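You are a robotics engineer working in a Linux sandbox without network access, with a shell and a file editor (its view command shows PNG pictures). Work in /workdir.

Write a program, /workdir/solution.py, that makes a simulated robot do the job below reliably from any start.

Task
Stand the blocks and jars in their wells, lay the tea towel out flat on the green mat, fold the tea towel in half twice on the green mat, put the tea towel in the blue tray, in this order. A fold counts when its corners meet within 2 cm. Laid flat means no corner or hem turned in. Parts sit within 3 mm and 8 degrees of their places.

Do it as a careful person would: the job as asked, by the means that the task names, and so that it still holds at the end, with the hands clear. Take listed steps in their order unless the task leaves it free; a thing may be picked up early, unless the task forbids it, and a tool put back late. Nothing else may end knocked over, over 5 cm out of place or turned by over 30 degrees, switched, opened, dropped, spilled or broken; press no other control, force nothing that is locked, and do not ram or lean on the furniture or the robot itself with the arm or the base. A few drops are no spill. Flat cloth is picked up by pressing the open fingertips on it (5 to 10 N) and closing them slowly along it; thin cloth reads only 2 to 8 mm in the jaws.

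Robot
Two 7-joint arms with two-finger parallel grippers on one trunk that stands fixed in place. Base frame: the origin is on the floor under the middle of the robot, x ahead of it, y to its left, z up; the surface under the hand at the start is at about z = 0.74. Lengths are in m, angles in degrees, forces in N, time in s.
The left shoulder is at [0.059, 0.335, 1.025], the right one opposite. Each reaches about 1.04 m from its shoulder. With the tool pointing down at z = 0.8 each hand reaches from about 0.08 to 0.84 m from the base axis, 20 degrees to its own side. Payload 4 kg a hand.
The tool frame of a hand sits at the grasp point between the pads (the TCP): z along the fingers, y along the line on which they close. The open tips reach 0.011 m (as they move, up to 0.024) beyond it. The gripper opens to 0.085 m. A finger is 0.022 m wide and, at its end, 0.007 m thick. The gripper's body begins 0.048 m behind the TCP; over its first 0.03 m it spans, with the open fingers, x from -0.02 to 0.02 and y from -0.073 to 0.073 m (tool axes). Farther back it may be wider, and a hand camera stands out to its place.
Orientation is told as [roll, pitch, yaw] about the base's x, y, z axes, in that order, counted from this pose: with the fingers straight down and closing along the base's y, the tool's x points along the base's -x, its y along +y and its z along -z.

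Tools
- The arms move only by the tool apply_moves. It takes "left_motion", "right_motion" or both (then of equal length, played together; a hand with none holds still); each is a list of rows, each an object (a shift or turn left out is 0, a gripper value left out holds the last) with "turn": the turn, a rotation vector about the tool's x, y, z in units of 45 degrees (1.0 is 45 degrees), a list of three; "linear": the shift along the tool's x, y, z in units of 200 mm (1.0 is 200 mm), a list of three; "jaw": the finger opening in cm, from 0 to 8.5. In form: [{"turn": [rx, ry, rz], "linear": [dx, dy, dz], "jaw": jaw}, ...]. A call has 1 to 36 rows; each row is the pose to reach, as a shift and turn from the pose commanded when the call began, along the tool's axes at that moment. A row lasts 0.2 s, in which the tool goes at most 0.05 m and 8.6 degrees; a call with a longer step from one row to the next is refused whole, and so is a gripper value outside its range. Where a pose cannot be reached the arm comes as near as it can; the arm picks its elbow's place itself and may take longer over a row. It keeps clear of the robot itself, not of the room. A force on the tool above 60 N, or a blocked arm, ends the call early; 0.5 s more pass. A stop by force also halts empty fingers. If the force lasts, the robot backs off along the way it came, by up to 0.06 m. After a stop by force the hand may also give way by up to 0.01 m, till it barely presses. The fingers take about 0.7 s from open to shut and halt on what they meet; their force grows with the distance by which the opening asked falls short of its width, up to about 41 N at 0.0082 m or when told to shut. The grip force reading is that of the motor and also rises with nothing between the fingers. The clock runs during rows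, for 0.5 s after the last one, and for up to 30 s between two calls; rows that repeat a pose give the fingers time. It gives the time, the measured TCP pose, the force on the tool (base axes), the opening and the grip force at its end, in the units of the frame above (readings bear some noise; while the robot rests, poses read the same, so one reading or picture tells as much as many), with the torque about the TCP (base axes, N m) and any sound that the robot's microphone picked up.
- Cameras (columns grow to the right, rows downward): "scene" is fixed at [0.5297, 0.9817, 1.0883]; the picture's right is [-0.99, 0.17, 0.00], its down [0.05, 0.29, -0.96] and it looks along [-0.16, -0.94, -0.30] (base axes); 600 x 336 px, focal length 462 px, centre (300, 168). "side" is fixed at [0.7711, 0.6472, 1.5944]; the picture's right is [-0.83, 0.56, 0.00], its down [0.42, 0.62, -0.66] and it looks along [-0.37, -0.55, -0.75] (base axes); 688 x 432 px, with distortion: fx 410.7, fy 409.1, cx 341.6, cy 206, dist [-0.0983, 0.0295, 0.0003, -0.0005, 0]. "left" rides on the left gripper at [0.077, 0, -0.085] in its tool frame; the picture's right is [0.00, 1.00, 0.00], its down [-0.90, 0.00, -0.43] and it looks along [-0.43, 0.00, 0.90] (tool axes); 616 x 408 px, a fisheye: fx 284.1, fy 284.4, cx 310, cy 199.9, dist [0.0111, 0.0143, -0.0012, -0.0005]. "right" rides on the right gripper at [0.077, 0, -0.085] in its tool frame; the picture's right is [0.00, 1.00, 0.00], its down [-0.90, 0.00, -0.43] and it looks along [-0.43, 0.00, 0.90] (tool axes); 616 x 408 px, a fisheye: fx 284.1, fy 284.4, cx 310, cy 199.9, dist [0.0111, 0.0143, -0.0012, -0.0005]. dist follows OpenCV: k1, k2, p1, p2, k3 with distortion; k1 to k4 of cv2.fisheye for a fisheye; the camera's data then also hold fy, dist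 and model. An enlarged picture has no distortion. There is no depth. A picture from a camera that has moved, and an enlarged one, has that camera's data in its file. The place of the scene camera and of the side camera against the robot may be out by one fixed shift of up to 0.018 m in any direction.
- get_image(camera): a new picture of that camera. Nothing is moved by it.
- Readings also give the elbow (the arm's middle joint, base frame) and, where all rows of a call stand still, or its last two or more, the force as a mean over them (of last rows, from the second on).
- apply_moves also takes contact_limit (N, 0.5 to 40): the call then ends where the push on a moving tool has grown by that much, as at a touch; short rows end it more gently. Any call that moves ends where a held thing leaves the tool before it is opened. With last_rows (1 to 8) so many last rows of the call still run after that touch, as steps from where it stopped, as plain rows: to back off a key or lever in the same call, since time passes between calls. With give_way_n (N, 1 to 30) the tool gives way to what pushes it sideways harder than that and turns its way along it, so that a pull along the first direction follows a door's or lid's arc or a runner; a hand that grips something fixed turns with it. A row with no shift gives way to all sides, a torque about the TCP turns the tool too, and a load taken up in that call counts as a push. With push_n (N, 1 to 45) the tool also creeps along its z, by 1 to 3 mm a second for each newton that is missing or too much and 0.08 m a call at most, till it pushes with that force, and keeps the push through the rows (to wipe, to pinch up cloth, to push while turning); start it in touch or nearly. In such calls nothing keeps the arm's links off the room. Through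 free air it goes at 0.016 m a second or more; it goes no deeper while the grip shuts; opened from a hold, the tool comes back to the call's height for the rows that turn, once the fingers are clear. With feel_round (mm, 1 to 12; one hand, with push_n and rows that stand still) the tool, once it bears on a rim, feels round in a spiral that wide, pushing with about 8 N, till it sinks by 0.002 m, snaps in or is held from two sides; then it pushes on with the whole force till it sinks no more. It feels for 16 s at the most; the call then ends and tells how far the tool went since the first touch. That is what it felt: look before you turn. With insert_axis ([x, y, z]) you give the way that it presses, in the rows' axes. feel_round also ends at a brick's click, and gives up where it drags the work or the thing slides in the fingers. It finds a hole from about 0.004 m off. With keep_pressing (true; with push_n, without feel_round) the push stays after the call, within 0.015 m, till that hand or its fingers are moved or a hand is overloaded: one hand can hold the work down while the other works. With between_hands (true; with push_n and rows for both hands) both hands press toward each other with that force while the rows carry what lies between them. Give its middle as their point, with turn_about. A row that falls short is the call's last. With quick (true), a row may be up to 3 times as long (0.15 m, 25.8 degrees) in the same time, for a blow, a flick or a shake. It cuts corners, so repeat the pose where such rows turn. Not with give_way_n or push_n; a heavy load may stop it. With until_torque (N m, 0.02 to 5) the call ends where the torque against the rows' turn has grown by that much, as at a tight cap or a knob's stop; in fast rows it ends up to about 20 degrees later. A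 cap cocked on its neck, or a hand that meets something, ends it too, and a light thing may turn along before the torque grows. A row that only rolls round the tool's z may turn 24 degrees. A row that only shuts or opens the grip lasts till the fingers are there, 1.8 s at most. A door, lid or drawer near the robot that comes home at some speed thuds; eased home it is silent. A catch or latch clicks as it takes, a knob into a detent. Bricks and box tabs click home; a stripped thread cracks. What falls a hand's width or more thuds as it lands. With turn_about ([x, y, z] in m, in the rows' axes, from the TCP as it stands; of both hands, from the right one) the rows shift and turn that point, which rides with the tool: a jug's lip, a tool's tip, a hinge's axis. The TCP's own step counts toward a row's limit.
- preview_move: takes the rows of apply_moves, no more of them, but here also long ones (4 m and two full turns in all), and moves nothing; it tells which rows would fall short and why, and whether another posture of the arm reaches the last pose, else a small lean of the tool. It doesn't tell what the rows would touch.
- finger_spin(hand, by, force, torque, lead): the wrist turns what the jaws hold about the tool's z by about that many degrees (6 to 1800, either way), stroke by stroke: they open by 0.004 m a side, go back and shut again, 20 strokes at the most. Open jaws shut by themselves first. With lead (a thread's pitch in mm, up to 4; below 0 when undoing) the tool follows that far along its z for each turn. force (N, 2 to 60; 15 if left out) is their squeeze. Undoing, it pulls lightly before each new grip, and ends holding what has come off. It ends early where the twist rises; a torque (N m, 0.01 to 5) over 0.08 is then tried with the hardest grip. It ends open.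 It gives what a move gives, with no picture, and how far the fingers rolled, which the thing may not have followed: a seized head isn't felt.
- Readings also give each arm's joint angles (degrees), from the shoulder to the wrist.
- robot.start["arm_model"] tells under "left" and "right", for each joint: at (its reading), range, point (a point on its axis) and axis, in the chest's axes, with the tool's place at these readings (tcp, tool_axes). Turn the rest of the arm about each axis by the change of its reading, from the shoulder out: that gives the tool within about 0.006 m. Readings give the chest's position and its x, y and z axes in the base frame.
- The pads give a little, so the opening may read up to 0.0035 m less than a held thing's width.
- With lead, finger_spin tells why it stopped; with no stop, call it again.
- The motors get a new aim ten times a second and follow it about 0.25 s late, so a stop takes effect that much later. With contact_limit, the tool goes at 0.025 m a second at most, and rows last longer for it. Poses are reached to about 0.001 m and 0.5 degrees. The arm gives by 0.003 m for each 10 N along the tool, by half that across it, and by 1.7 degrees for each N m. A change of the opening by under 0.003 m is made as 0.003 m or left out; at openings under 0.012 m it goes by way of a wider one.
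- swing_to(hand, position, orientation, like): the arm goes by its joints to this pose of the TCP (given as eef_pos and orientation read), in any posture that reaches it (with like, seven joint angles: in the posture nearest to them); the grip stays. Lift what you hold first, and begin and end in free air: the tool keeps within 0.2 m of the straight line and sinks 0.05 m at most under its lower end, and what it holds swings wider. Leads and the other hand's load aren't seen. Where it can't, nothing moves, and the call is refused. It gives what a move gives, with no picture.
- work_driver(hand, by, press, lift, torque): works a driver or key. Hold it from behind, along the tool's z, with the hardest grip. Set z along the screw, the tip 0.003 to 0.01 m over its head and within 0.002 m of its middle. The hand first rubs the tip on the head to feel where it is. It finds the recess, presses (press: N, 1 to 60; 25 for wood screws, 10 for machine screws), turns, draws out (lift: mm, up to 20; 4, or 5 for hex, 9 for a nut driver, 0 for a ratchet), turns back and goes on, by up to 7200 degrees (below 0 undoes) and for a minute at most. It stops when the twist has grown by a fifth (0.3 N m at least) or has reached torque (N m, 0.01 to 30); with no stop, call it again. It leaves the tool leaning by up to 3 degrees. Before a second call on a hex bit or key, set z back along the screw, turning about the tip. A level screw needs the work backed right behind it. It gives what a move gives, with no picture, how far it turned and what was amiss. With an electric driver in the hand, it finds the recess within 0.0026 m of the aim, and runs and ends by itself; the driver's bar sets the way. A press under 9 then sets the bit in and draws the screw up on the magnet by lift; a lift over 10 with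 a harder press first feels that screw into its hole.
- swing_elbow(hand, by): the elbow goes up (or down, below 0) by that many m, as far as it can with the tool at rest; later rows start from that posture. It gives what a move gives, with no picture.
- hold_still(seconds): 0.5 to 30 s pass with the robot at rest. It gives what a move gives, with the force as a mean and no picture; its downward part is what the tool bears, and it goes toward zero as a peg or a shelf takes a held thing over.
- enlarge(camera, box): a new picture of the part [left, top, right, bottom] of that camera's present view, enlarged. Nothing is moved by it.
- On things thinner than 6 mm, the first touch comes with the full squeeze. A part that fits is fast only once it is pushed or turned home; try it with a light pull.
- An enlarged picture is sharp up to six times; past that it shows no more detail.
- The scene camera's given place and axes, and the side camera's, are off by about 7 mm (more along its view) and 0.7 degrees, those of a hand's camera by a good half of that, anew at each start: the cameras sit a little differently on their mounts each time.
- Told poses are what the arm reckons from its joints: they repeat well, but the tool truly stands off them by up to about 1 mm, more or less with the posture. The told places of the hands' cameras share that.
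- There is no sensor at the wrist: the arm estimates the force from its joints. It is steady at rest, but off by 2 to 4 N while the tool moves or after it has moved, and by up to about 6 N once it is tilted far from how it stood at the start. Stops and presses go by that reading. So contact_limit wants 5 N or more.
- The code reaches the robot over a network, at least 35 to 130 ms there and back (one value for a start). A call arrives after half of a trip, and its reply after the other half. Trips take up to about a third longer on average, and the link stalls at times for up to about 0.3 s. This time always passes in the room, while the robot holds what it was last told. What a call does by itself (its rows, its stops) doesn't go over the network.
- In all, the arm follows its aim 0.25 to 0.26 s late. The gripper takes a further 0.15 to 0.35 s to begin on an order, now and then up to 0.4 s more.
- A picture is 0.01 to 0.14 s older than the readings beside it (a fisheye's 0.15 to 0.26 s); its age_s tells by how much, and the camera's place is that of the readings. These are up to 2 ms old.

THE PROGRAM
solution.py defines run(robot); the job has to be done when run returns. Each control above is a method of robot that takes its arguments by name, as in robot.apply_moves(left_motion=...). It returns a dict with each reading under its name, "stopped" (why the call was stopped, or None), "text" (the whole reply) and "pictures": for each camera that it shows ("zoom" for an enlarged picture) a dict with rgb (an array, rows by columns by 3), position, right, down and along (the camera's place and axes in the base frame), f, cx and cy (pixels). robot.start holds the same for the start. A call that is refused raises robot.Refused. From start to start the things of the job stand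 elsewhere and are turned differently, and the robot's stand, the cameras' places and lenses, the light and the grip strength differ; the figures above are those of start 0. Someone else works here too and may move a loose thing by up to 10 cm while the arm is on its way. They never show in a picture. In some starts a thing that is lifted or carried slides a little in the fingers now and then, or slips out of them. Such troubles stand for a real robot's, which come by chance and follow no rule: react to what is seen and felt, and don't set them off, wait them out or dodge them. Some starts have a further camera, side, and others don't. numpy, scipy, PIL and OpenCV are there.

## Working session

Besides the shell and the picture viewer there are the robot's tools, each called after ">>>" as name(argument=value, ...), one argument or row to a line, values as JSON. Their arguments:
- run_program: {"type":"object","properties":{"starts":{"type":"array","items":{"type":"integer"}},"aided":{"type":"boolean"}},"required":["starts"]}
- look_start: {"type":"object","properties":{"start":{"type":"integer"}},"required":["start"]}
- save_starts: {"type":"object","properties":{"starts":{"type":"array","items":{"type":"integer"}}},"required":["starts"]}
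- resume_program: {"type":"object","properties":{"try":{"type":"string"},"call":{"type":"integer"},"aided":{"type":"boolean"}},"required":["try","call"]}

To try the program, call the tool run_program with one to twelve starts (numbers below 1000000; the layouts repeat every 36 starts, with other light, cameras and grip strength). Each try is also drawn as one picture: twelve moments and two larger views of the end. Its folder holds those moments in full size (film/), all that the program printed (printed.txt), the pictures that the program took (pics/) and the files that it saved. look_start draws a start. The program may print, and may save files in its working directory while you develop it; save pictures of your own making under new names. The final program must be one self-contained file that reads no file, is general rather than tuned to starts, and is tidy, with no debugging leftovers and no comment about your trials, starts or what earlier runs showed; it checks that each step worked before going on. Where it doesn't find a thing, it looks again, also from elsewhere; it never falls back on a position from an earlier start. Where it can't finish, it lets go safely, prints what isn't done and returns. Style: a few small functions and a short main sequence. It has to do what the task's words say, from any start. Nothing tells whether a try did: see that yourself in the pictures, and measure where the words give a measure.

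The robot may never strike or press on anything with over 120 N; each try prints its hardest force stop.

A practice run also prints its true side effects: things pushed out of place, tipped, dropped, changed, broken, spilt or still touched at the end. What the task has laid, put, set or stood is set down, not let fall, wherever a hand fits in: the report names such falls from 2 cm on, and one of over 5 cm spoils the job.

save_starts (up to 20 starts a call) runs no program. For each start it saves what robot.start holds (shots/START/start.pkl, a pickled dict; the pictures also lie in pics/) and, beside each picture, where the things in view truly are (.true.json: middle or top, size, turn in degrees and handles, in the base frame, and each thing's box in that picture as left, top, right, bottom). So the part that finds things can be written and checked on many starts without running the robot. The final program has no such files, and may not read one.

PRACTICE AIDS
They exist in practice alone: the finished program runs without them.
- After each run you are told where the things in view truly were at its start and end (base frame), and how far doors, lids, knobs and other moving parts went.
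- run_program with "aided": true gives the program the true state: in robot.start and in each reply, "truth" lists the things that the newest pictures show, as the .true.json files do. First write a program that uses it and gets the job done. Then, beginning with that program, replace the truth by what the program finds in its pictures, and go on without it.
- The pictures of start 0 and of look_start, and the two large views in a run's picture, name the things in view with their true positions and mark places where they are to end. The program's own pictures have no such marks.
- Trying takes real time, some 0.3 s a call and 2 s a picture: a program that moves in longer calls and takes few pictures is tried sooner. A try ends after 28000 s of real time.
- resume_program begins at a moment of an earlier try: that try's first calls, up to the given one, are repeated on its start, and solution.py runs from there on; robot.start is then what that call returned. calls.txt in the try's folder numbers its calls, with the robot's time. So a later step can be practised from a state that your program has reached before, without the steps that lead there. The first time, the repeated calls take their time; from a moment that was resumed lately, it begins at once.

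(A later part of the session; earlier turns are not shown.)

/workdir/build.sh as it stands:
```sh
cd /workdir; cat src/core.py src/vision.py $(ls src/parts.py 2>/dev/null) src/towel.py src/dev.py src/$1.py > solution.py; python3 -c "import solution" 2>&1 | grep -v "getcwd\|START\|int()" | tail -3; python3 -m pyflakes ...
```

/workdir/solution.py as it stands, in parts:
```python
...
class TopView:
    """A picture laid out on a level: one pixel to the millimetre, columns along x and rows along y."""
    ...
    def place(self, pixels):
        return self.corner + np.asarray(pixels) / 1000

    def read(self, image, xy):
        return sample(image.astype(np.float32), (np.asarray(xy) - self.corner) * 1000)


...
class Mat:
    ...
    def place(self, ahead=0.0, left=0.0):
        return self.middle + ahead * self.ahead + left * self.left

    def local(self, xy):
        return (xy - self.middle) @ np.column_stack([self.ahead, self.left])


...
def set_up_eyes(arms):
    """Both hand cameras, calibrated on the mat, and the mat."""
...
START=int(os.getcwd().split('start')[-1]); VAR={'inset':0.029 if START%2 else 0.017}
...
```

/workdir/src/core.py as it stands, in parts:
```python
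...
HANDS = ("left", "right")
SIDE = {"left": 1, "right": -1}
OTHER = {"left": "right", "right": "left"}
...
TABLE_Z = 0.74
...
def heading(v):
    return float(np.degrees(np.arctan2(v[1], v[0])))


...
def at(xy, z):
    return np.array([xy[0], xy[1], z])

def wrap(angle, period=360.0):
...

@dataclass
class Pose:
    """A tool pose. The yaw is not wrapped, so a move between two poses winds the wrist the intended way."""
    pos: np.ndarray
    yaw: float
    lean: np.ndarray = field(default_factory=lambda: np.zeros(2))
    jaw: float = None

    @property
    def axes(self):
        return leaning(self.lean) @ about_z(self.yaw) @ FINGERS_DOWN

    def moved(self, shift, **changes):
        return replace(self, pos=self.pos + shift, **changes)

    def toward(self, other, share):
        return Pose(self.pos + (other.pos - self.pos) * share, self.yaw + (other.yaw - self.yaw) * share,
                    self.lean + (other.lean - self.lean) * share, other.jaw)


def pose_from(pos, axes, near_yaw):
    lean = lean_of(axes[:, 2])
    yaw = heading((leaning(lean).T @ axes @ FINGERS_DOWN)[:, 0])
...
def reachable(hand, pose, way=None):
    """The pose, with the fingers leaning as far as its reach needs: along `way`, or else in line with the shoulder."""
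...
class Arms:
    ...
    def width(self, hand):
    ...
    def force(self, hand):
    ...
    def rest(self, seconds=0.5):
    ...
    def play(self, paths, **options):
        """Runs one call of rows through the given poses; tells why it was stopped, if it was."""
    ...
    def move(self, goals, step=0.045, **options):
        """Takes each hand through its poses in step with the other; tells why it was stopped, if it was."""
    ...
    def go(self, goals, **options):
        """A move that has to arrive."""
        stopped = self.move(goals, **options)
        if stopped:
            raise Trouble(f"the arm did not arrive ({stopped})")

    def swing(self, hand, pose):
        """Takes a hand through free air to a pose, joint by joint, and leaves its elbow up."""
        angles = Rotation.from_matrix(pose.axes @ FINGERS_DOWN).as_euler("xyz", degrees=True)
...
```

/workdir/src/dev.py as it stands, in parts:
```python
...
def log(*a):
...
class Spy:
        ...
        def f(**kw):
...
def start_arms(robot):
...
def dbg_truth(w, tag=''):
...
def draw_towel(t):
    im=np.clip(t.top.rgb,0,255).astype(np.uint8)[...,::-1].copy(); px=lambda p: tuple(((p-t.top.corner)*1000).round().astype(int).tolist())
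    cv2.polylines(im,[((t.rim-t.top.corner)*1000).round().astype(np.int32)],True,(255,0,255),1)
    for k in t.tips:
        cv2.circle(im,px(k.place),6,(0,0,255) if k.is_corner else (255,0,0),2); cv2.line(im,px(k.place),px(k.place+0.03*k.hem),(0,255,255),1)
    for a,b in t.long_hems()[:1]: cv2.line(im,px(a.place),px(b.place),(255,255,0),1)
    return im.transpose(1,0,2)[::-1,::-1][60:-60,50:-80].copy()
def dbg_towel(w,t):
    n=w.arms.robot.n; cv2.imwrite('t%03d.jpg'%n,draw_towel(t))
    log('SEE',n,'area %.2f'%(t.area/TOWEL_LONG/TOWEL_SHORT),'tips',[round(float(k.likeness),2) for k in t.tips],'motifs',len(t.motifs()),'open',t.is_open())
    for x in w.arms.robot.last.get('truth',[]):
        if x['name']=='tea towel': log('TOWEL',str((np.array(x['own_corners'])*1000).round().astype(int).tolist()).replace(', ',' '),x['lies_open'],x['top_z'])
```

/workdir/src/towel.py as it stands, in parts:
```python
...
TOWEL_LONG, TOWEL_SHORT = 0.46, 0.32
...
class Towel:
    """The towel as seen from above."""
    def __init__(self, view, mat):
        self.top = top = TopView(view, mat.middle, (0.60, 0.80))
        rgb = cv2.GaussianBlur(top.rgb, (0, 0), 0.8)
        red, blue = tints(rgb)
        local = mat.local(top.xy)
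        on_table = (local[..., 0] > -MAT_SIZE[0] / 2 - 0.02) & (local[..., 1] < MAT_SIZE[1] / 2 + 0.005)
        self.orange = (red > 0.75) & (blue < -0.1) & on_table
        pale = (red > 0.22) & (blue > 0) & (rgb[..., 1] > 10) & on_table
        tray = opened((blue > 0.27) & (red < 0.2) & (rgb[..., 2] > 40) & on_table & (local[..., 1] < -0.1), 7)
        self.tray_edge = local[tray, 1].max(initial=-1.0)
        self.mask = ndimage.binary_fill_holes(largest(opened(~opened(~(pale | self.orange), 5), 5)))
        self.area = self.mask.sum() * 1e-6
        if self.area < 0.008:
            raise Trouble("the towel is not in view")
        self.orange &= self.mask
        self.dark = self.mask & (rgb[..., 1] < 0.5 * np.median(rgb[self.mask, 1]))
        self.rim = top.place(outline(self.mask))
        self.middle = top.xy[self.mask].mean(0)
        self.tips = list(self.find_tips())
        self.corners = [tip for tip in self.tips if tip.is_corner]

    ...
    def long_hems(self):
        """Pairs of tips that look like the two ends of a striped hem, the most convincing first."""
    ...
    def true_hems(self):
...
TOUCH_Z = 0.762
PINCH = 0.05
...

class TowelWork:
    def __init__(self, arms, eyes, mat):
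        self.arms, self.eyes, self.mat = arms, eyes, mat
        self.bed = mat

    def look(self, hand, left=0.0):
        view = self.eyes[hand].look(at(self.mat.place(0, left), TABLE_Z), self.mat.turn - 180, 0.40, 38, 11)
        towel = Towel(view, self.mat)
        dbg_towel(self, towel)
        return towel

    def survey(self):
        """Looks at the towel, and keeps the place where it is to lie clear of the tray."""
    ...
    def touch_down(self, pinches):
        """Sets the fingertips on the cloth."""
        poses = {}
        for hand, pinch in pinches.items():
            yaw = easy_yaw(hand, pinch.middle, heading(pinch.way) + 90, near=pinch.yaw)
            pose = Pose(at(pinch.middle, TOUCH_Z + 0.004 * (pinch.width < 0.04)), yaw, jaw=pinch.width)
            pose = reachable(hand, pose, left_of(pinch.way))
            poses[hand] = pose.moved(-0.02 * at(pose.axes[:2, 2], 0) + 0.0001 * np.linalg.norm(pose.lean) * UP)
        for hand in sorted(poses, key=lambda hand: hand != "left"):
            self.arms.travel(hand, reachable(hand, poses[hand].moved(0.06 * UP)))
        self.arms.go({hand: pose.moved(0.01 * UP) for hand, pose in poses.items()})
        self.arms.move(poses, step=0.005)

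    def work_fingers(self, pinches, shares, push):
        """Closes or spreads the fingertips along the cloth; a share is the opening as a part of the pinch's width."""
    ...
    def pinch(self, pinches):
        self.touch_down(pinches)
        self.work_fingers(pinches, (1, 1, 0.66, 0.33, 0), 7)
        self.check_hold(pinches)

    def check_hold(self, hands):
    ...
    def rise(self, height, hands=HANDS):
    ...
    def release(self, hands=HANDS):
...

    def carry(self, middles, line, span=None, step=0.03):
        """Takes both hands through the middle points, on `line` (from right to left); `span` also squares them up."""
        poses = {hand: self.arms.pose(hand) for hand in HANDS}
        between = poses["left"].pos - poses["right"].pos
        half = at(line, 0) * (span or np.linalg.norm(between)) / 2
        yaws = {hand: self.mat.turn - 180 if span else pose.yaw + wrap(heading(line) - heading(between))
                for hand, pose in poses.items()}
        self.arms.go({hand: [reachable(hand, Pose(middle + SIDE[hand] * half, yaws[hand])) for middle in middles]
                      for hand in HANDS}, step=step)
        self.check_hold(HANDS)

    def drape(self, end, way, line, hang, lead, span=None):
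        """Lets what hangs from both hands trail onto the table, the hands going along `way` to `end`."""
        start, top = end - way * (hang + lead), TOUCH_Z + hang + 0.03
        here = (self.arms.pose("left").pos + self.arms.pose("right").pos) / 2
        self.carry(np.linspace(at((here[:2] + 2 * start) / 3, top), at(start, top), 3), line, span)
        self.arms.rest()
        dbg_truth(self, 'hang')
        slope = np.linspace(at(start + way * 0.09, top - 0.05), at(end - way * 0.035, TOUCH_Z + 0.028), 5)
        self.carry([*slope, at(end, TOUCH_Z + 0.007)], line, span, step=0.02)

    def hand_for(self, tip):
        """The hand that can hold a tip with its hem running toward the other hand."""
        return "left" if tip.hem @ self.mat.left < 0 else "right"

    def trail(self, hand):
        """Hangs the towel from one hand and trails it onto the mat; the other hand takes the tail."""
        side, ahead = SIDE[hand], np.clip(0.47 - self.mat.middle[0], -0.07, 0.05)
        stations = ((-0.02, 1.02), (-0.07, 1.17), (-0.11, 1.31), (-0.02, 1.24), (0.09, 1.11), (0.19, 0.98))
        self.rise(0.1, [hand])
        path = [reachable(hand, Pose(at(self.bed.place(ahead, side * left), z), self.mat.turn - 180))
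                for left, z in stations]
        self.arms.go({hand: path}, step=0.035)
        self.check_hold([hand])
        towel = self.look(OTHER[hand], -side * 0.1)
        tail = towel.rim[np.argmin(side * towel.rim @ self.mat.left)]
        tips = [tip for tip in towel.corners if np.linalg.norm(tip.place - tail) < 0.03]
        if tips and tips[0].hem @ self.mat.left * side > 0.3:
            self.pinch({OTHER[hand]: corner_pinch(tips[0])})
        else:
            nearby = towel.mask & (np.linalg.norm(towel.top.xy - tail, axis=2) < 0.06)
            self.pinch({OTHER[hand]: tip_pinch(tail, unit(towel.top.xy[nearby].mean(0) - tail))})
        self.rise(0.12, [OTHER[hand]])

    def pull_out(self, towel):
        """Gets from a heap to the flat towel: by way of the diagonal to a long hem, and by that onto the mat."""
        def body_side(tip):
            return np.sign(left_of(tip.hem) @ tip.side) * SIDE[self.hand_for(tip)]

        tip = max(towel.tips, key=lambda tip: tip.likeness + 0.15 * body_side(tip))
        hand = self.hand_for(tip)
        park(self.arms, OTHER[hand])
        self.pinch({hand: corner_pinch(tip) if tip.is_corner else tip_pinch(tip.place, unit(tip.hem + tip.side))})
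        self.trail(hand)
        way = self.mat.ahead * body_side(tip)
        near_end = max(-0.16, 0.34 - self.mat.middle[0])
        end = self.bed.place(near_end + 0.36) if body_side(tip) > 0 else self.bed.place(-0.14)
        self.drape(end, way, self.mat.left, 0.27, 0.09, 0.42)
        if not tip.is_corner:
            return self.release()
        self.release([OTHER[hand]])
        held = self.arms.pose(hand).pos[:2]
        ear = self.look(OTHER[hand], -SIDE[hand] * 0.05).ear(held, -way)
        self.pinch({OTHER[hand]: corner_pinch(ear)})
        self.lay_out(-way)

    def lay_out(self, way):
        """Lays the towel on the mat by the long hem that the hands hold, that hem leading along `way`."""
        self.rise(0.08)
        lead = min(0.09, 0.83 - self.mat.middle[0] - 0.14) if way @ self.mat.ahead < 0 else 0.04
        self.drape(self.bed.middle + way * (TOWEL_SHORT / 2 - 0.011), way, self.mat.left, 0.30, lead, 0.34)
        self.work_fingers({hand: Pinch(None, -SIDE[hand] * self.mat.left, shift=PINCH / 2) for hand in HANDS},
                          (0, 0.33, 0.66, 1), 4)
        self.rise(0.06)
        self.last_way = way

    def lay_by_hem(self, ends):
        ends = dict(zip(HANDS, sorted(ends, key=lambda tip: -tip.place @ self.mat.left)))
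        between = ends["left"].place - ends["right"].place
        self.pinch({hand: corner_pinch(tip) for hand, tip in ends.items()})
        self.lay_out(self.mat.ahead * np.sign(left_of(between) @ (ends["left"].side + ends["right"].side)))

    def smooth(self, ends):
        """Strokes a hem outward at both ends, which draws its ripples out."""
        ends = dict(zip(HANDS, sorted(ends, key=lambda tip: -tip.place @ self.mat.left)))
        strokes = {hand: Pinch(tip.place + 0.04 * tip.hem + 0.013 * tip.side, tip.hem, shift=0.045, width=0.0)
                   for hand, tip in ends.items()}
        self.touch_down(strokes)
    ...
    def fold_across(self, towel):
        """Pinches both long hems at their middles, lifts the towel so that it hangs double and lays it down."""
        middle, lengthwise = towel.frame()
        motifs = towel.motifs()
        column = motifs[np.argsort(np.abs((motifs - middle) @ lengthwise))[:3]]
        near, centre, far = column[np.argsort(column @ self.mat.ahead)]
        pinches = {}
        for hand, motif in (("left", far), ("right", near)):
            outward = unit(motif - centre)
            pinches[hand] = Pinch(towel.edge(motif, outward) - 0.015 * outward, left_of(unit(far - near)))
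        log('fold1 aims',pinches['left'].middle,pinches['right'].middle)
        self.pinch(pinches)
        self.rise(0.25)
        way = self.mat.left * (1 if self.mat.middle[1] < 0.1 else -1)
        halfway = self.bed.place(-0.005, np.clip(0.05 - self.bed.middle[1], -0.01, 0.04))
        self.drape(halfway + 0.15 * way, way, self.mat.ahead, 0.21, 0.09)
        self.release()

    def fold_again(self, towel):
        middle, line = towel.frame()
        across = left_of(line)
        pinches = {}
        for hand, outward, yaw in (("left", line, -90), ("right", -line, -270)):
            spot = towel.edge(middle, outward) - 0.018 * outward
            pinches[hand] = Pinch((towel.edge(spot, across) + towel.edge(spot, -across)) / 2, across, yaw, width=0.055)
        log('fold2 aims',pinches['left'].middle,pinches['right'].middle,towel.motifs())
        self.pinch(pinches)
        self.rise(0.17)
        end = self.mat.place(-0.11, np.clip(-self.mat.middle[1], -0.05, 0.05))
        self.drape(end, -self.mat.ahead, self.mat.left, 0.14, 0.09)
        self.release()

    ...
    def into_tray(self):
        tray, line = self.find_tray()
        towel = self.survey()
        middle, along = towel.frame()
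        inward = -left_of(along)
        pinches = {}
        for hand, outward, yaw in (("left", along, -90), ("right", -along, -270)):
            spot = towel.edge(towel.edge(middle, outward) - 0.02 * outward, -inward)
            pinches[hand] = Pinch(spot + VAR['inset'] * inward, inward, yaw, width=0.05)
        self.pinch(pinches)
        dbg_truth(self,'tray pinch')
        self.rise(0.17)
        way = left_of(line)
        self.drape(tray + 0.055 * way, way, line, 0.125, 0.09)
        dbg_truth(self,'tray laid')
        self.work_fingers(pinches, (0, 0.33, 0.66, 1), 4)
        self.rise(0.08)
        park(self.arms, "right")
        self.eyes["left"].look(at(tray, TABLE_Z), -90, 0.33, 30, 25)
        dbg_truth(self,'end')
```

View /workdir/v/m.png

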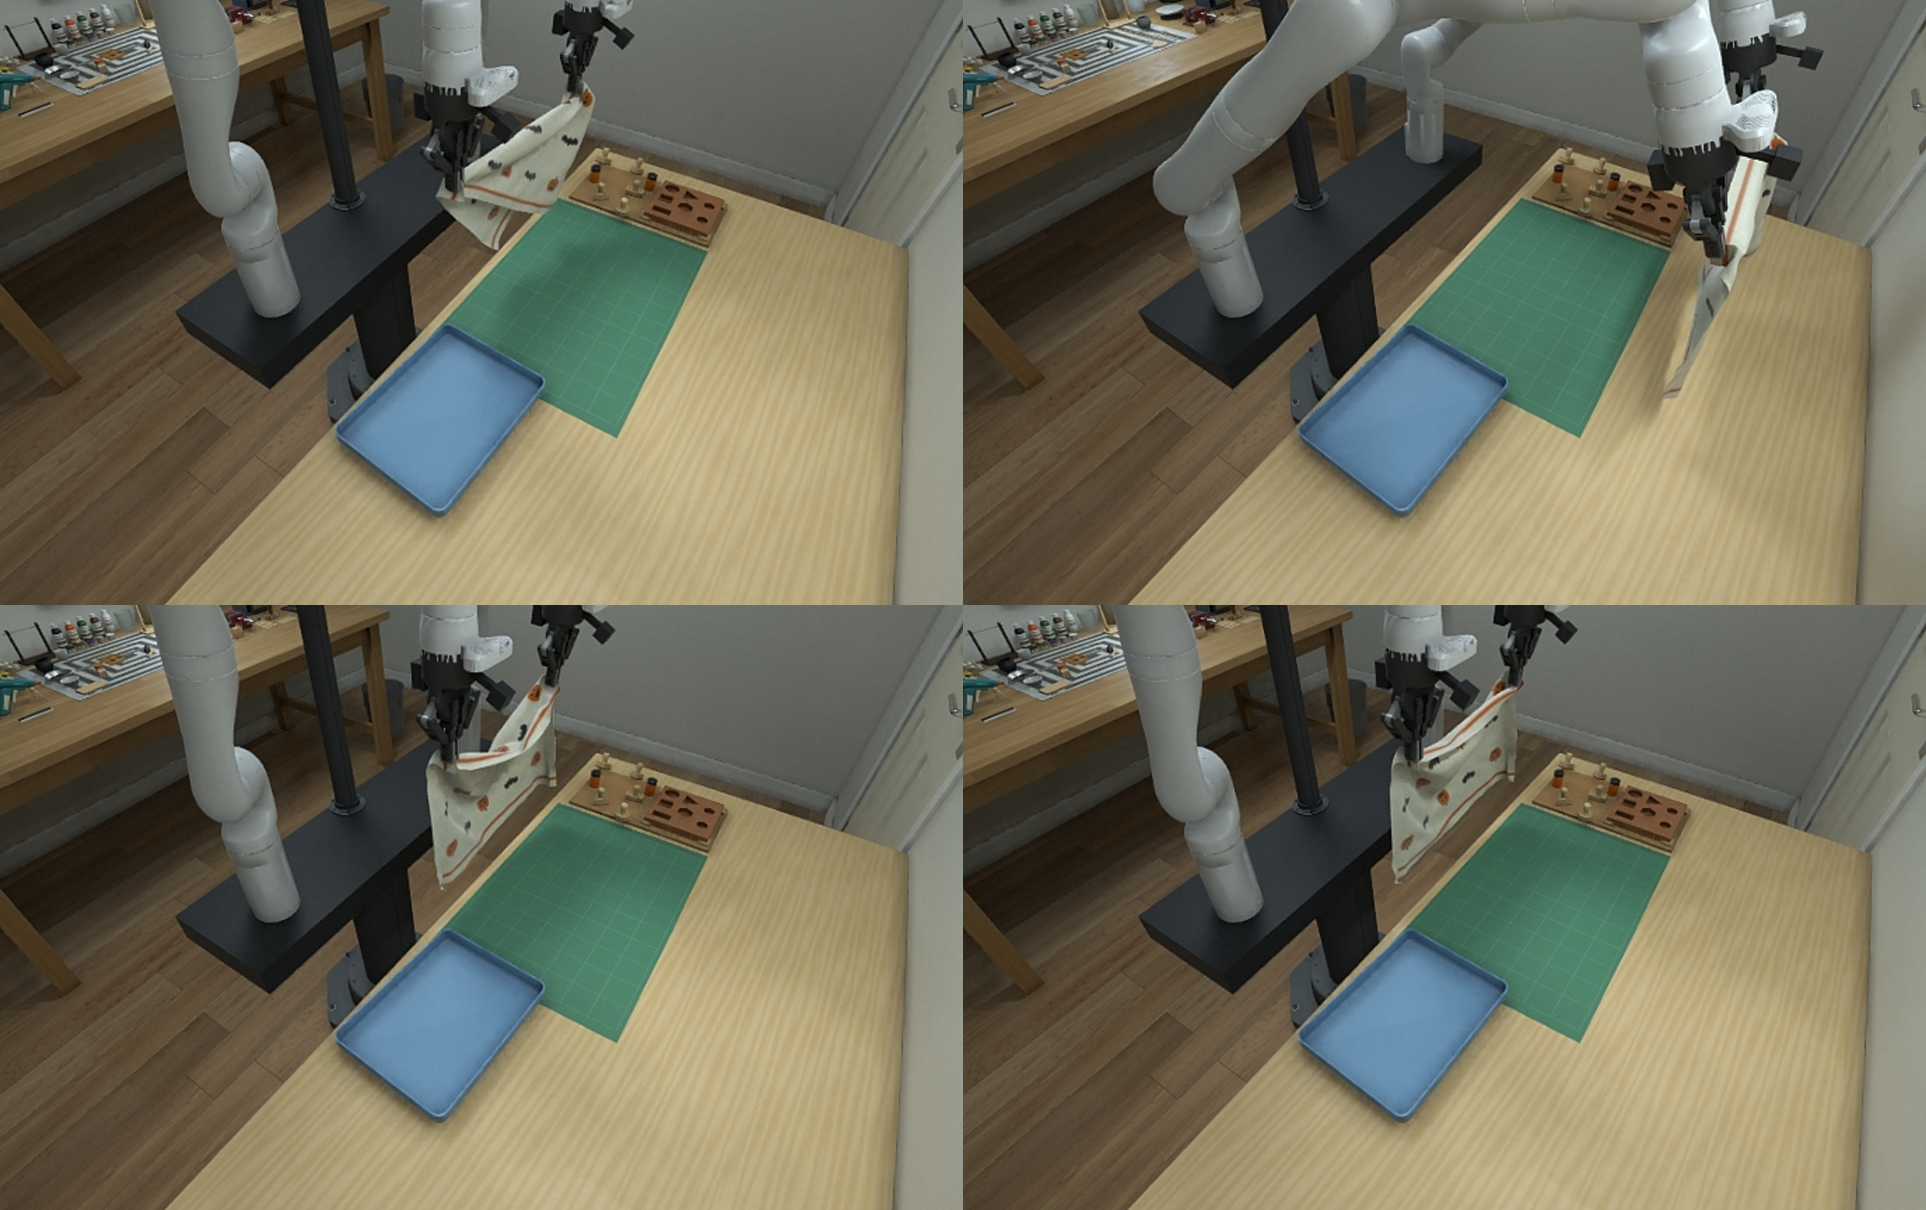

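```bash
cd /workdir && python3 - <<'E'
p='src/core.py'; s=open(p).read()
s=s.replace('''        stopped = self.move(goals, **options)
        if stopped:
            raise''','''        stopped = self.move(goals, **options)
        if stopped == "fell short":
            last = {hand: goal[-1] if isinstance(goal, list) else goal for hand, goal in goals.items()}
            stopped = self.move(last, **options)
        if stopped:
            raise''')
open(p,'w').write(s)
p='src/towel.py'; s=open(p).read()
i=s.index('@dataclass\nclass Pinch'); j=s.index('class TowelWork')
s=s[:i]+'''@dataclass
class Pinch:
    """Fingers set down `width` apart about `middle`; while they close along `way` the hand shifts by `shift`."""
    middle: np.ndarray
    way: np.ndarray
    yaw: float = -180.0
    shift: float = 0.0
    width: float = PINCH
    hem: np.ndarray = None


def corner_pinch(tip):
    if VAR['across']:
        return Pinch(tip.place + (PINCH / 2 + 0.006) * tip.side + 0.013 * tip.hem, tip.side, hem=tip.hem)
    return Pinch(tip.place + (PINCH / 2 + 0.006) * tip.hem + 0.011 * tip.side, tip.hem, shift=PINCH / 2, hem=tip.hem)


def tip_pinch(place, inward):
    return Pinch(place + (PINCH / 2 + 0.006) * inward, inward, hem=inward)


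'''+s[j:]
s=s.replace("        self.bed = mat\n","        self.bed = mat\n        self.square = {}\n")
s=s.replace('''            pose = Pose(at(pinch.middle, TOUCH_Z''','''            if pinch.hem is not None:
                self.square[hand] = yaw - wrap(heading(pinch.hem) - heading(-SIDE[hand] * self.mat.left))
            pose = Pose(at(pinch.middle, TOUCH_Z''')
s=s.replace('''        self.work_fingers(pinches, (1, 1, 0.66, 0.33, 0), 7)
''','''        self.work_fingers(pinches, (1, 1, 0.66, 0.33, 0, 0), 7)
        if max(self.arms.width(hand) for hand in pinches) > 0.01:
            self.arms.rest()
''')
i=s.index('    def carry('); j=s.index('    def hand_for(')
s=s[:i]+'''    def carry(self, middles, line, span=None, step=0.03):
        """Takes both hands through the middle points, on `line` (from right to left); `span` also squares them up."""
        poses = {hand: self.arms.pose(hand) for hand in HANDS}
        between = poses["left"].pos - poses["right"].pos
        half = at(line, 0) * (span or np.linalg.norm(between)) / 2
        yaws = self.square if span else {hand: pose.yaw + wrap(heading(line) - heading(between))
                                         for hand, pose in poses.items()}
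        self.arms.go({hand: [reachable(hand, Pose(middle + SIDE[hand] * half, yaws[hand])) for middle in middles]
                      for hand in HANDS}, step=step)
        self.check_hold(HANDS)

    def stretch(self, line, most):
        """Moves the hands apart till the cloth between them is just taut."""
        def apart(by):
            return {hand: self.arms.pose(hand).moved(at(line, 0) * SIDE[hand] * by / 2) for hand in HANDS}

        self.arms.move(apart(most), step=0.004, contact_limit=5)
        log('taut', float(np.linalg.norm(self.arms.pose('left').pos-self.arms.pose('right').pos)), self.arms.force('left'), self.arms.force('right'))
        self.arms.move(apart(-0.01))

    def drape(self, end, way, line, hang, travel, span=None):
        """Lets what hangs from both hands trail onto the table, the hands going along `way` to `end`."""
        start, top = end - way * travel, TABLE_Z + hang + 0.025
        here = (self.arms.pose("left").pos + self.arms.pose("right").pos) / 2
        self.carry(np.linspace(at((here[:2] + 2 * start) / 3, top + 0.03), at(start, top), 3), line, span)
        if span:
            self.stretch(line, 0.12)
        else:
            self.arms.rest()
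        dbg_truth(self, 'hang')
        slope = np.linspace(at(start + way * 0.03, top - 0.03), at(end - way * 0.03, TOUCH_Z + 0.028), 6)
        self.carry([*slope, at(end, TOUCH_Z + 0.009)], line, step=0.02)

'''+s[j:]
i=s.index('        stations = ((-0.02, 1.02)'); j=s.index('        self.check_hold([hand])\n        towel = self.look')
s=s[:i]+'''
        def stations(*places):
            return {hand: [reachable(hand, Pose(at(self.bed.place(ahead, side * left), z), self.square[hand]))
                           for left, z in places]}

        self.rise(0.1, [hand])
        self.arms.go(stations((-0.12, 1.05), (-0.12, 1.17), (-0.12, 1.29)), step=0.035)
        self.arms.rest(1.0)
        dbg_truth(self, 'one')
        self.arms.go(stations((-0.07, 1.24), (0.06, 1.14), (0.20, 1.04)), step=0.022)
'''+s[j:]
s=s.replace('''        end = self.bed.place(near_end + 0.36) if body_side(tip) > 0 else self.bed.place(-0.14)
        self.drape(end, way, self.mat.left, 0.27, 0.09, 0.42)''','''        end = self.bed.place(near_end + 0.36 if body_side(tip) > 0 else -0.14)
        self.drape(end, way, self.mat.left, 0.25, 0.36, 0.36)''')
s=s.replace('''        held = self.arms.pose(hand).pos[:2]
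        ear = self.look(OTHER[hand], -SIDE[hand] * 0.05).ear(held, -way)''','''        held = self.arms.pose(hand).pos[:2]
        ear = self.look(OTHER[hand], self.mat.local(end - 0.16 * way)[0], -SIDE[hand] * 0.05).ear(held, -way)''')
s=s.replace("self.look(OTHER[hand], -side * 0.1)","self.look(OTHER[hand], ahead, -side * 0.08)")
s=s.replace('''    def look(self, hand, left=0.0):
        view = self.eyes[hand].look(at(self.mat.place(0, left), TABLE_Z), self.mat.turn - 180, 0.40, 38, 11)
        towel = Towel(view, self.mat)''','''    def look(self, hand, ahead=0.0, left=0.0):
        view = self.eyes[hand].look(at(self.mat.place(ahead, left), TABLE_Z), self.mat.turn - 180, 0.40, 38, 11)
        towel = Towel(view, self.mat)''')
s=s.replace("TopView(view, mat.middle, (0.60, 0.80))","TopView(view, mat.place(0.08), (0.64, 0.80))")
i=s.index('    def lay_out('); j=s.index('    def lay_by_hem(')
s=s[:i]+'''    def lay_out(self, way):
        """Lays the towel on the mat by the long hem that the hands hold, that hem leading along `way`."""
        self.rise(0.08)
        inset = 0.036 if VAR['across'] else 0.011
        middle = self.bed.place(np.clip(0.46 - self.mat.middle[0], -0.015, 0.02))
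        end = middle + way * (TOWEL_SHORT / 2 - inset)
        room = 0.86 - end[0] if way @ self.mat.ahead < 0 else self.mat.local(end)[0] + 0.2
        if room < 0.37:
            end, room = end + way * (0.37 - room), 0.37
        self.drape(end, way, self.mat.left, 0.285, min(room, 0.44), 0.38 if VAR['across'] else 0.29)
        if VAR['across']:
            self.arms.go({hand: replace(reachable(hand, replace(self.arms.pose(hand), lean=np.zeros(2)), self.mat.left)) for hand in HANDS})
        outward = {hand: at(way if VAR['across'] else SIDE[hand] * self.mat.left, 0) for hand in HANDS}
        here = {hand: replace(self.arms.pose(hand), jaw=None) for hand in HANDS}
        self.arms.play({hand: [here[hand]] * 2 + [replace(here[hand], jaw=PINCH * share) for share in (0.5, 1, 1)]
                        + [here[hand].moved(outward[hand] * shift) for shift in np.linspace(0.006, 0.03, 5)]
                        for hand in HANDS}, push_n=4)
        self.rise(0.06)
        self.last_way = way

'''+s[j:]
s=s.replace("self.drape(halfway + 0.15 * way, way, self.mat.ahead, 0.21, 0.09)","self.drape(halfway + 0.15 * way, way, self.mat.ahead, 0.215, 0.30)")
s=s.replace("self.mat.left, 0.14, 0.09)","self.mat.left, 0.145, 0.23)").replace("line, 0.125, 0.09)","line, 0.15, 0.20)")
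open(p,'w').write(s)
p='src/dev.py'; s=open(p).read()
s=s.replace("[60:-60,50:-80]","[20:-10,50:-80]")
s=s.replace('''        if x['name']=='tea towel': log('TOWEL',str((np.array(x['own_corners'])*1000).round().astype(int).tolist()).replace(', ',' '),x['lies_open'],x['top_z'])''',
'''        if x['name']=='tea towel':
            c=np.array(x['own_corners'])*1000; d=lambda i,j:int(np.linalg.norm(c[i]-c[j]))
            log('TOWEL',str(c.round().astype(int).tolist()).replace(', ',' '),x['lies_open'],x['top_z'],'| 01',d(0,1),'23',d(2,3),'12',d(1,2),'30',d(3,0))''')
open(p,'w').write(s)
open('src/e5.py','w').write('''START=int(os.getcwd().split('start')[-1]); VAR={'inset':0.029, 'across':START%2}
def run(robot):
    arms=start_arms(robot); eyes,mat=set_up_eyes(arms)
    w=TowelWork(arms,eyes,mat); w.last_way=mat.ahead
    for k in range(5):
        try:
            towel=w.survey()
            if k==4: break
            hems = towel.true_hems() or towel.long_hems()[:1]
            if hems and towel.area > 0.06:
                log('== hem'); w.lay_by_hem(min(hems, key=lambda hem: (hem[0].place + hem[1].place) @ w.last_way))
            else:
                log('== pull'); w.pull_out(towel)
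        except Trouble as e:
            import traceback; log('TROUBLE',e,[f.name for f in traceback.extract_tb(e.__traceback__)][1:])
            try: w.release()
            except Trouble: pass
''')
E
./build.sh e5; cd /tmp/t_start0 && python3 -c "
import sys; sys.path.insert(0,'/workdir')
import solution"
```

```text
  File "<string>", line 1, in <module>
    import solution
  File "/workdir/solution.py", line 913, in <module>
```

>>> run_program(
  starts=[0,1,2,3,4,5,21,22],
  aided=true,
)

```text
start 0: the program ran to its end; ended at 296 s after 141 calls; force stops 0; side effects: none; picture: runs/019_start0/film.png
truly, at the start (base frame, m): round printing block middle [0.477, 0.361, 0.769], turned 76.0 degrees; square printing block middle [0.401, 0.518, 0.769], turned 77.0 degrees; oblong printing block middle [0.473, 0.445, 0.769], turned -82.0 degrees; three-sided printing block middle [0.382, 0.391, 0.769], turned -40.0 degrees; six-sided printing block middle [0.463, 0.507, 0.769], turned -78.0 degrees; ink jar middle [0.418, 0.445, 0.77], turned -90.0 degrees; ink jar middle [0.371, 0.456, 0.77], turned -80.0 degrees; tea towel middle [0.538, 0.082, 0.761], its own corners [[0.566, -0.049, 0.741], [0.603, 0.098, 0.741], [0.464, 0.17, 0.741], [0.493, 0.039, 0.741]], 24% lying open; green mat top [0.503, 0.07, 0.74], turned -90.0 degrees; linen tray top [0.437, -0.334, 0.744], turned -88.0 degrees; printing set board middle [0.513, 0.445, 0.748], turned -90.0 degrees; printing block holder middle [0.598, 0.445, 0.758], turned -90.0 degrees
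truly, at the end (base frame, m): round printing block middle [0.477, 0.361, 0.769], turned 76.0 degrees; square printing block middle [0.401, 0.518, 0.769], turned 77.0 degrees; oblong printing block middle [0.473, 0.445, 0.769], turned -82.0 degrees; three-sided printing block middle [0.382, 0.391, 0.769], turned -40.0 degrees; six-sided printing block middle [0.463, 0.507, 0.769], turned -78.0 degrees; ink jar middle [0.418, 0.445, 0.77], turned -90.0 degrees; ink jar middle [0.371, 0.456, 0.77], turned -80.0 degrees; tea towel middle [0.529, 0.086, 0.742], its own corners [[0.68, -0.141, 0.741], [0.682, 0.238, 0.75], [0.383, 0.251, 0.741], [0.372, -0.134, 0.741]], 91% lying open; green mat top [0.503, 0.07, 0.74], turned -90.0 degrees; linen tray top [0.437, -0.334, 0.744], turned -88.0 degrees; blue tray middle [0.437, -0.334, 0.755], turned -88.0 degrees

start 1: the program ran to its end; ended at 338 s after 132 calls; force stops 0; side effects: none; picture: runs/019_start1/film.png
truly, at the start (base frame, m): round printing block middle [0.368, 0.435, 0.769], turned -90.0 degrees; square printing block middle [0.224, 0.579, 0.764], turned 111.0 degrees; oblong printing block middle [0.315, 0.454, 0.769], turned -106.0 degrees; three-sided printing block middle [0.251, 0.422, 0.769], turned 173.0 degrees; six-sided printing block middle [0.335, 0.606, 0.764], turned -56.0 degrees; ink jar middle [0.349, 0.543, 0.77], turned -133.0 degrees; ink jar middle [0.272, 0.51, 0.77], turned 5.0 degrees; tea towel middle [0.428, 0.127, 0.759], its own corners [[0.486, -0.002, 0.741], [0.491, 0.15, 0.742], [0.338, 0.188, 0.741], [0.368, 0.06, 0.745]], 25% lying open; green mat top [0.403, 0.12, 0.74], turned -90.0 degrees; linen tray top [0.331, -0.222, 0.744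], turned -93.0 degrees; printing block holder middle [0.498, 0.495, 0.758], turned -90.0 degrees; printing set board middle [0.413, 0.495, 0.748], turned -90.0 degrees; blue tray middle [0.331, -0.222, 0.755], turned -93.0 degrees
truly, at the end (base frame, m): round printing block middle [0.368, 0.435, 0.769], turned -90.0 degrees; square printing block middle [0.224, 0.579, 0.764], turned 111.0 degrees; oblong printing block middle [0.315, 0.454, 0.769], turned -106.0 degrees; three-sided printing block middle [0.251, 0.422, 0.769], turned 173.0 degrees; six-sided printing block middle [0.335, 0.606, 0.764], turned -56.0 degrees; ink jar middle [0.349, 0.543, 0.77], turned -133.0 degrees; ink jar middle [0.272, 0.51, 0.77], turned 5.0 degrees; tea towel middle [0.411, 0.165, 0.741], its own corners [[0.31, -0.063, 0.741], [0.302, 0.386, 0.742], [0.555, 0.399, 0.741], [0.56, -0.048, 0.752]], 89% lying open; green mat top [0.403, 0.12, 0.74], turned -90.0 degrees; linen tray top [0.331, -0.222, 0.744], turned -93.0 degrees; blue tray middle [0.331, -0.222, 0.755], turned -93.0 degrees; purple t-shirt middle [0.41, -0.78, 0.762], its own corners (two of the hem, then the upper outer ends) [[0.359, -0.803, 0.743], [0.414, -0.774, 0.742], [0.442, -0.842, 0.741], [0.366, -0.665, 0.741]], the middle of its top edge [0.455, -0.745, 0.742], 22% lying open

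start 2: the program ran to its end; ended at 301 s after 141 calls; force stops 0; side effects: none; picture: runs/019_start2/film.png
truly, at the start (base frame, m): round printing block middle [0.525, 0.304, 0.769], turned 104.0 degrees; square printing block middle [0.399, 0.502, 0.766], turned -121.0 degrees; oblong printing block middle [0.523, 0.395, 0.769], turned -82.0 degrees; three-sided printing block middle [0.452, 0.338, 0.769], turned 39.0 degrees; six-sided printing block middle [0.492, 0.505, 0.765], turned -72.0 degrees; ink jar middle [0.546, 0.44, 0.77], turned -177.0 degrees; ink jar middle [0.415, 0.395, 0.77], turned -90.0 degrees; tea towel middle [0.536, 0.034, 0.762], its own corners [[0.577, -0.088, 0.741], [0.58, 0.077, 0.741], [0.445, 0.108, 0.741], [0.5, -0.067, 0.741]], 23% lying open; green mat top [0.553, 0.02, 0.74], turned -90.0 degrees; linen tray top [0.486, -0.36, 0.744], turned -94.0 degrees; printing set board middle [0.563, 0.395, 0.748], turned -90.0 degrees; printing block holder middle [0.648, 0.395, 0.758], turned -90.0 degrees; blue tray middle [0.486, -0.36, 0.755], turned -94.0 degrees
truly, at the end (base frame, m): round printing block middle [0.525, 0.304, 0.769], turned 104.0 degrees; square printing block middle [0.399, 0.502, 0.766], turned -121.0 degrees; oblong printing block middle [0.523, 0.395, 0.769], turned -82.0 degrees; three-sided printing block middle [0.452, 0.338, 0.769], turned 39.0 degrees; six-sided printing block middle [0.492, 0.505, 0.765], turned -72.0 degrees; ink jar middle [0.546, 0.44, 0.77], turned -177.0 degrees; ink jar middle [0.415, 0.395, 0.77], turned -90.0 degrees; tea towel middle [0.578, 0.044, 0.741], its own corners [[0.739, -0.182, 0.741], [0.734, 0.272, 0.742], [0.42, 0.267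, 0.743], [0.426, -0.186, 0.741]], 100% lying open; green mat top [0.553, 0.02, 0.74], turned -90.0 degrees; linen tray top [0.489, -0.37, 0.744], turned -92.0 degrees; blue tray middle [0.489, -0.37, 0.755], turned -92.0 degrees

start 3: the program ran to its end; ended at 387 s after 163 calls; force stops 0; side effects: none; picture: runs/019_start3/film.png
truly, at the start (base frame, m): round printing block middle [0.373, 0.353, 0.769], turned 171.0 degrees; square printing block middle [0.318, 0.538, 0.769], turned -166.0 degrees; oblong printing block middle [0.373, 0.445, 0.769], turned -82.0 degrees; three-sided printing block middle [0.282, 0.391, 0.769], turned -40.0 degrees; six-sided printing block middle [0.386, 0.538, 0.769], turned -64.0 degrees; ink jar middle [0.318, 0.445, 0.77], turned -90.0 degrees; ink jar middle [0.265, 0.445, 0.77], turned -90.0 degrees; tea towel middle [0.449, 0.057, 0.759], its own corners [[0.467, -0.078, 0.741], [0.512, 0.065, 0.741], [0.387, 0.152, 0.741], [0.38, -0.001, 0.743]], 26% lying open; green mat top [0.403, 0.07, 0.74], turned -90.0 degrees; linen tray top [0.343, -0.331, 0.744], turned -87.0 degrees; printing set board middle [0.413, 0.445, 0.748], turned -90.0 degrees; printing block holder middle [0.498, 0.445, 0.758], turned -90.0 degrees; blue tray middle [0.343, -0.331, 0.755], turned -87.0 degrees
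truly, at the end (base frame, m): round printing block middle [0.373, 0.353, 0.769], turned 171.0 degrees; square printing block middle [0.318, 0.538, 0.769], turned -166.0 degrees; oblong printing block middle [0.373, 0.445, 0.769], turned -82.0 degrees; three-sided printing block middle [0.282, 0.391, 0.769], turned -40.0 degrees; six-sided printing block middle [0.386, 0.538, 0.769], turned -64.0 degrees; ink jar middle [0.318, 0.445, 0.77], turned -90.0 degrees; ink jar middle [0.265, 0.445, 0.77], turned -90.0 degrees; tea towel middle [0.465, 0.066, 0.742], its own corners [[0.322, -0.163, 0.745], [0.316, 0.293, 0.741], [0.585, 0.29, 0.741], [0.588, -0.139, 0.741]], 87% lying open; green mat top [0.403, 0.07, 0.74], turned -90.0 degrees; linen tray top [0.343, -0.331, 0.744], turned -87.0 degrees; blue tray middle [0.343, -0.331, 0.755], turned -87.0 degrees

start 4: the program ran to its end; ended at 364 s after 170 calls; force stops 0; side effects: none; picture: runs/019_start4/film.png
truly, at the start (base frame, m): round printing block middle [0.394, 0.331, 0.769], turned -90.0 degrees; square printing block middle [0.242, 0.48, 0.769], turned -112.0 degrees; oblong printing block middle [0.373, 0.395, 0.769], turned -82.0 degrees; three-sided printing block middle [0.273, 0.334, 0.769], turned -85.0 degrees; six-sided printing block middle [0.386, 0.456, 0.769], turned -8.0 degrees; ink jar middle [0.348, 0.268, 0.752], turned -177.0 degrees; ink jar middle [0.324, 0.442, 0.77], turned 127.0 degrees; tea towel middle [0.469, 0.083, 0.76], its own corners [[0.474, -0.05, 0.741], [0.528, 0.093, 0.742], [0.4, 0.171, 0.741], [0.475, 0.005, 0.781]], 23% lying open; green mat top [0.403, 0.02, 0.74], turned -90.0 degrees; linen tray top [0.345, -0.342,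 0.744], turned -94.0 degrees; printing block holder middle [0.498, 0.395, 0.758], turned -90.0 degrees; printing set board middle [0.413, 0.395, 0.748], turned -90.0 degrees
truly, at the end (base frame, m): round printing block middle [0.394, 0.331, 0.769], turned -90.0 degrees; square printing block middle [0.242, 0.48, 0.769], turned -112.0 degrees; oblong printing block middle [0.373, 0.395, 0.769], turned -82.0 degrees; three-sided printing block middle [0.273, 0.334, 0.769], turned -85.0 degrees; six-sided printing block middle [0.386, 0.456, 0.769], turned -7.0 degrees; ink jar middle [0.344, 0.268, 0.752], turned -178.0 degrees; ink jar middle [0.324, 0.442, 0.77], turned 127.0 degrees; tea towel middle [0.417, 0.039, 0.742], its own corners [[0.263, 0.259, 0.741], [0.268, -0.187, 0.743], [0.574, -0.178, 0.741], [0.565, 0.268, 0.741]], 97% lying open; green mat top [0.403, 0.02, 0.74], turned -90.0 degrees; linen tray top [0.347, -0.351, 0.744], turned -93.0 degrees; blue tray middle [0.347, -0.351, 0.755], turned -93.0 degrees

start 5: the program ran to its end; ended at 320 s after 132 calls; force stops 0; side effects: none; picture: runs/019_start5/film.png
truly, at the start (base frame, m): round printing block middle [0.396, 0.359, 0.769], turned -44.0 degrees; square printing block middle [0.299, 0.51, 0.769], turned 18.0 degrees; oblong printing block middle [0.366, 0.459, 0.769], turned 166.0 degrees; three-sided printing block middle [0.299, 0.304, 0.757], turned -6.0 degrees; six-sided printing block middle [0.364, 0.52, 0.769], turned -21.0 degrees; ink jar middle [0.432, 0.5, 0.77], turned -25.0 degrees; ink jar middle [0.315, 0.445, 0.77], turned -90.0 degrees; tea towel middle [0.496, 0.106, 0.759], its own corners [[0.502, -0.041, 0.741], [0.563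, 0.095, 0.741], [0.438, 0.203, 0.741], [0.43, 0.088, 0.741]], 25% lying open; green mat top [0.453, 0.07, 0.74], turned -90.0 degrees; linen tray top [0.383, -0.333, 0.744], turned -89.0 degrees; printing block holder middle [0.548, 0.445, 0.758], turned -90.0 degrees; printing set board middle [0.463, 0.445, 0.748], turned -90.0 degrees
truly, at the end (base frame, m): round printing block middle [0.396, 0.359, 0.769], turned -44.0 degrees; square printing block middle [0.299, 0.51, 0.769], turned 18.0 degrees; oblong printing block middle [0.366, 0.459, 0.769], turned 166.0 degrees; three-sided printing block middle [0.284, 0.311, 0.757], turned -49.0 degrees; six-sided printing block middle [0.364, 0.52, 0.769], turned -21.0 degrees; ink jar middle [0.432, 0.5, 0.77], turned -25.0 degrees; ink jar middle [0.315, 0.445, 0.77], turned -90.0 degrees; tea towel middle [0.446, 0.07, 0.742], its own corners [[0.339, -0.156, 0.741], [0.352, 0.298, 0.741], [0.571, 0.295, 0.741], [0.558, -0.16, 0.741]], 83% lying open; green mat top [0.453, 0.07, 0.74], turned -90.0 degrees; linen tray top [0.383, -0.333, 0.744], turned -89.0 degrees; blue tray middle [0.383, -0.333, 0.755], turned -89.0 degrees

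start 21: the program ran to its end; ended at 385 s after 156 calls; force stops 0; side effects: none; picture: runs/019_start21/film.png
truly, at the start (base frame, m): round printing block middle [0.568, 0.485, 0.769], turned -90.0 degrees; square printing block middle [0.512, 0.585, 0.769], turned 87.0 degrees; oblong printing block middle [0.573, 0.545, 0.769], turned -82.0 degrees; three-sided printing block middle [0.461, 0.44, 0.767], turned -54.0 degrees; six-sided printing block middle [0.575, 0.593, 0.769], turned 27.0 degrees; ink jar middle [0.495, 0.661, 0.752], turned -2.0 degrees; ink jar middle [0.45, 0.551, 0.77], turned 56.0 degrees; tea towel middle [0.679, 0.187, 0.76], its own corners [[0.734, 0.057, 0.741], [0.743, 0.19, 0.742], [0.584, 0.252, 0.741], [0.664, 0.104, 0.785]], 23% lying open; green mat top [0.603, 0.17, 0.74], turned -90.0 degrees; linen tray top [0.533, -0.201, 0.744], turned -90.0 degrees; printing set board middle [0.613, 0.545, 0.748], turned -90.0 degrees; printing block holder middle [0.698, 0.545, 0.758], turned -90.0 degrees; blue tray middle [0.533, -0.201, 0.755], turned -90.0 degrees
truly, at the end (base frame, m): round printing block middle [0.568, 0.485, 0.769], turned -90.0 degrees; square printing block middle [0.512, 0.585, 0.769], turned 87.0 degrees; oblong printing block middle [0.573, 0.545, 0.769], turned -82.0 degrees; three-sided printing block middle [0.462, 0.44, 0.767], turned -54.0 degrees; six-sided printing block middle [0.575, 0.593, 0.769], turned 27.0 degrees; ink jar middle [0.495, 0.661, 0.752], turned -2.0 degrees; ink jar middle [0.45, 0.551, 0.77], turned 56.0 degrees; tea towel middle [0.751, 0.189, 0.743], its own corners [[0.779, -0.079, 0.755], [0.618, 0.338, 0.744], [0.78, 0.423, 0.741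], [0.586, 0.07, 0.741]], 57% lying open; green mat top [0.603, 0.17, 0.74], turned -90.0 degrees; linen tray top [0.533, -0.201, 0.744], turned -90.0 degrees; blue tray middle [0.533, -0.201, 0.755], turned -90.0 degrees; purple t-shirt middle [0.61, -0.73, 0.762], its own corners (two of the hem, then the upper outer ends) [[0.559, -0.753, 0.743], [0.614, -0.724, 0.742], [0.642, -0.792, 0.741], [0.566, -0.615, 0.741]], the middle of its top edge [0.655, -0.695, 0.742], 22% lying open

start 22: the program ran to its end; ended at 273 s after 129 calls; force stops 0; side effects: none; picture: runs/019_start22/film.png
truly, at the start (base frame, m): round printing block middle [0.568, 0.335, 0.769], turned -90.0 degrees; square printing block middle [0.516, 0.38, 0.769], turned -60.0 degrees; oblong printing block middle [0.573, 0.395, 0.769], turned -82.0 degrees; three-sided printing block middle [0.449, 0.316, 0.769], turned 36.0 degrees; six-sided printing block middle [0.584, 0.504, 0.765], turned -136.0 degrees; ink jar middle [0.572, 0.436, 0.77], turned 118.0 degrees; ink jar middle [0.465, 0.395, 0.77], turned -90.0 degrees; tea towel middle [0.67, 0.123, 0.76], its own corners [[0.652, -0.009, 0.741], [0.728, 0.104, 0.742], [0.623, 0.228, 0.741], [0.599, 0.097, 0.741]], 24% lying open; green mat top [0.603, 0.02, 0.74], turned -90.0 degrees; linen tray top [0.535, -0.434, 0.744], turned -86.0 degrees; printing set board middle [0.613, 0.395, 0.748], turned -90.0 degrees; printing block holder middle [0.698, 0.395, 0.758], turned -90.0 degrees
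truly, at the end (base frame, m): round printing block middle [0.568, 0.335, 0.769], turned -90.0 degrees; square printing block middle [0.516, 0.38, 0.769], turned -60.0 degrees; oblong printing block middle [0.573, 0.395, 0.769], turned -82.0 degrees; three-sided printing block middle [0.449, 0.316, 0.769], turned 36.0 degrees; six-sided printing block middle [0.584, 0.504, 0.765], turned -136.0 degrees; ink jar middle [0.572, 0.436, 0.77], turned 118.0 degrees; ink jar middle [0.465, 0.395, 0.77], turned -90.0 degrees; tea towel middle [0.628, 0.007, 0.741], its own corners [[0.477, -0.214, 0.741], [0.471, 0.231, 0.741], [0.782, 0.235, 0.741], [0.773, -0.203, 0.741]], 100% lying open; green mat top [0.603, 0.02, 0.74], turned -90.0 degrees; linen tray top [0.535, -0.434, 0.744], turned -86.0 degrees; blue tray middle [0.535, -0.434, 0.755], turned -86.0 degrees
```

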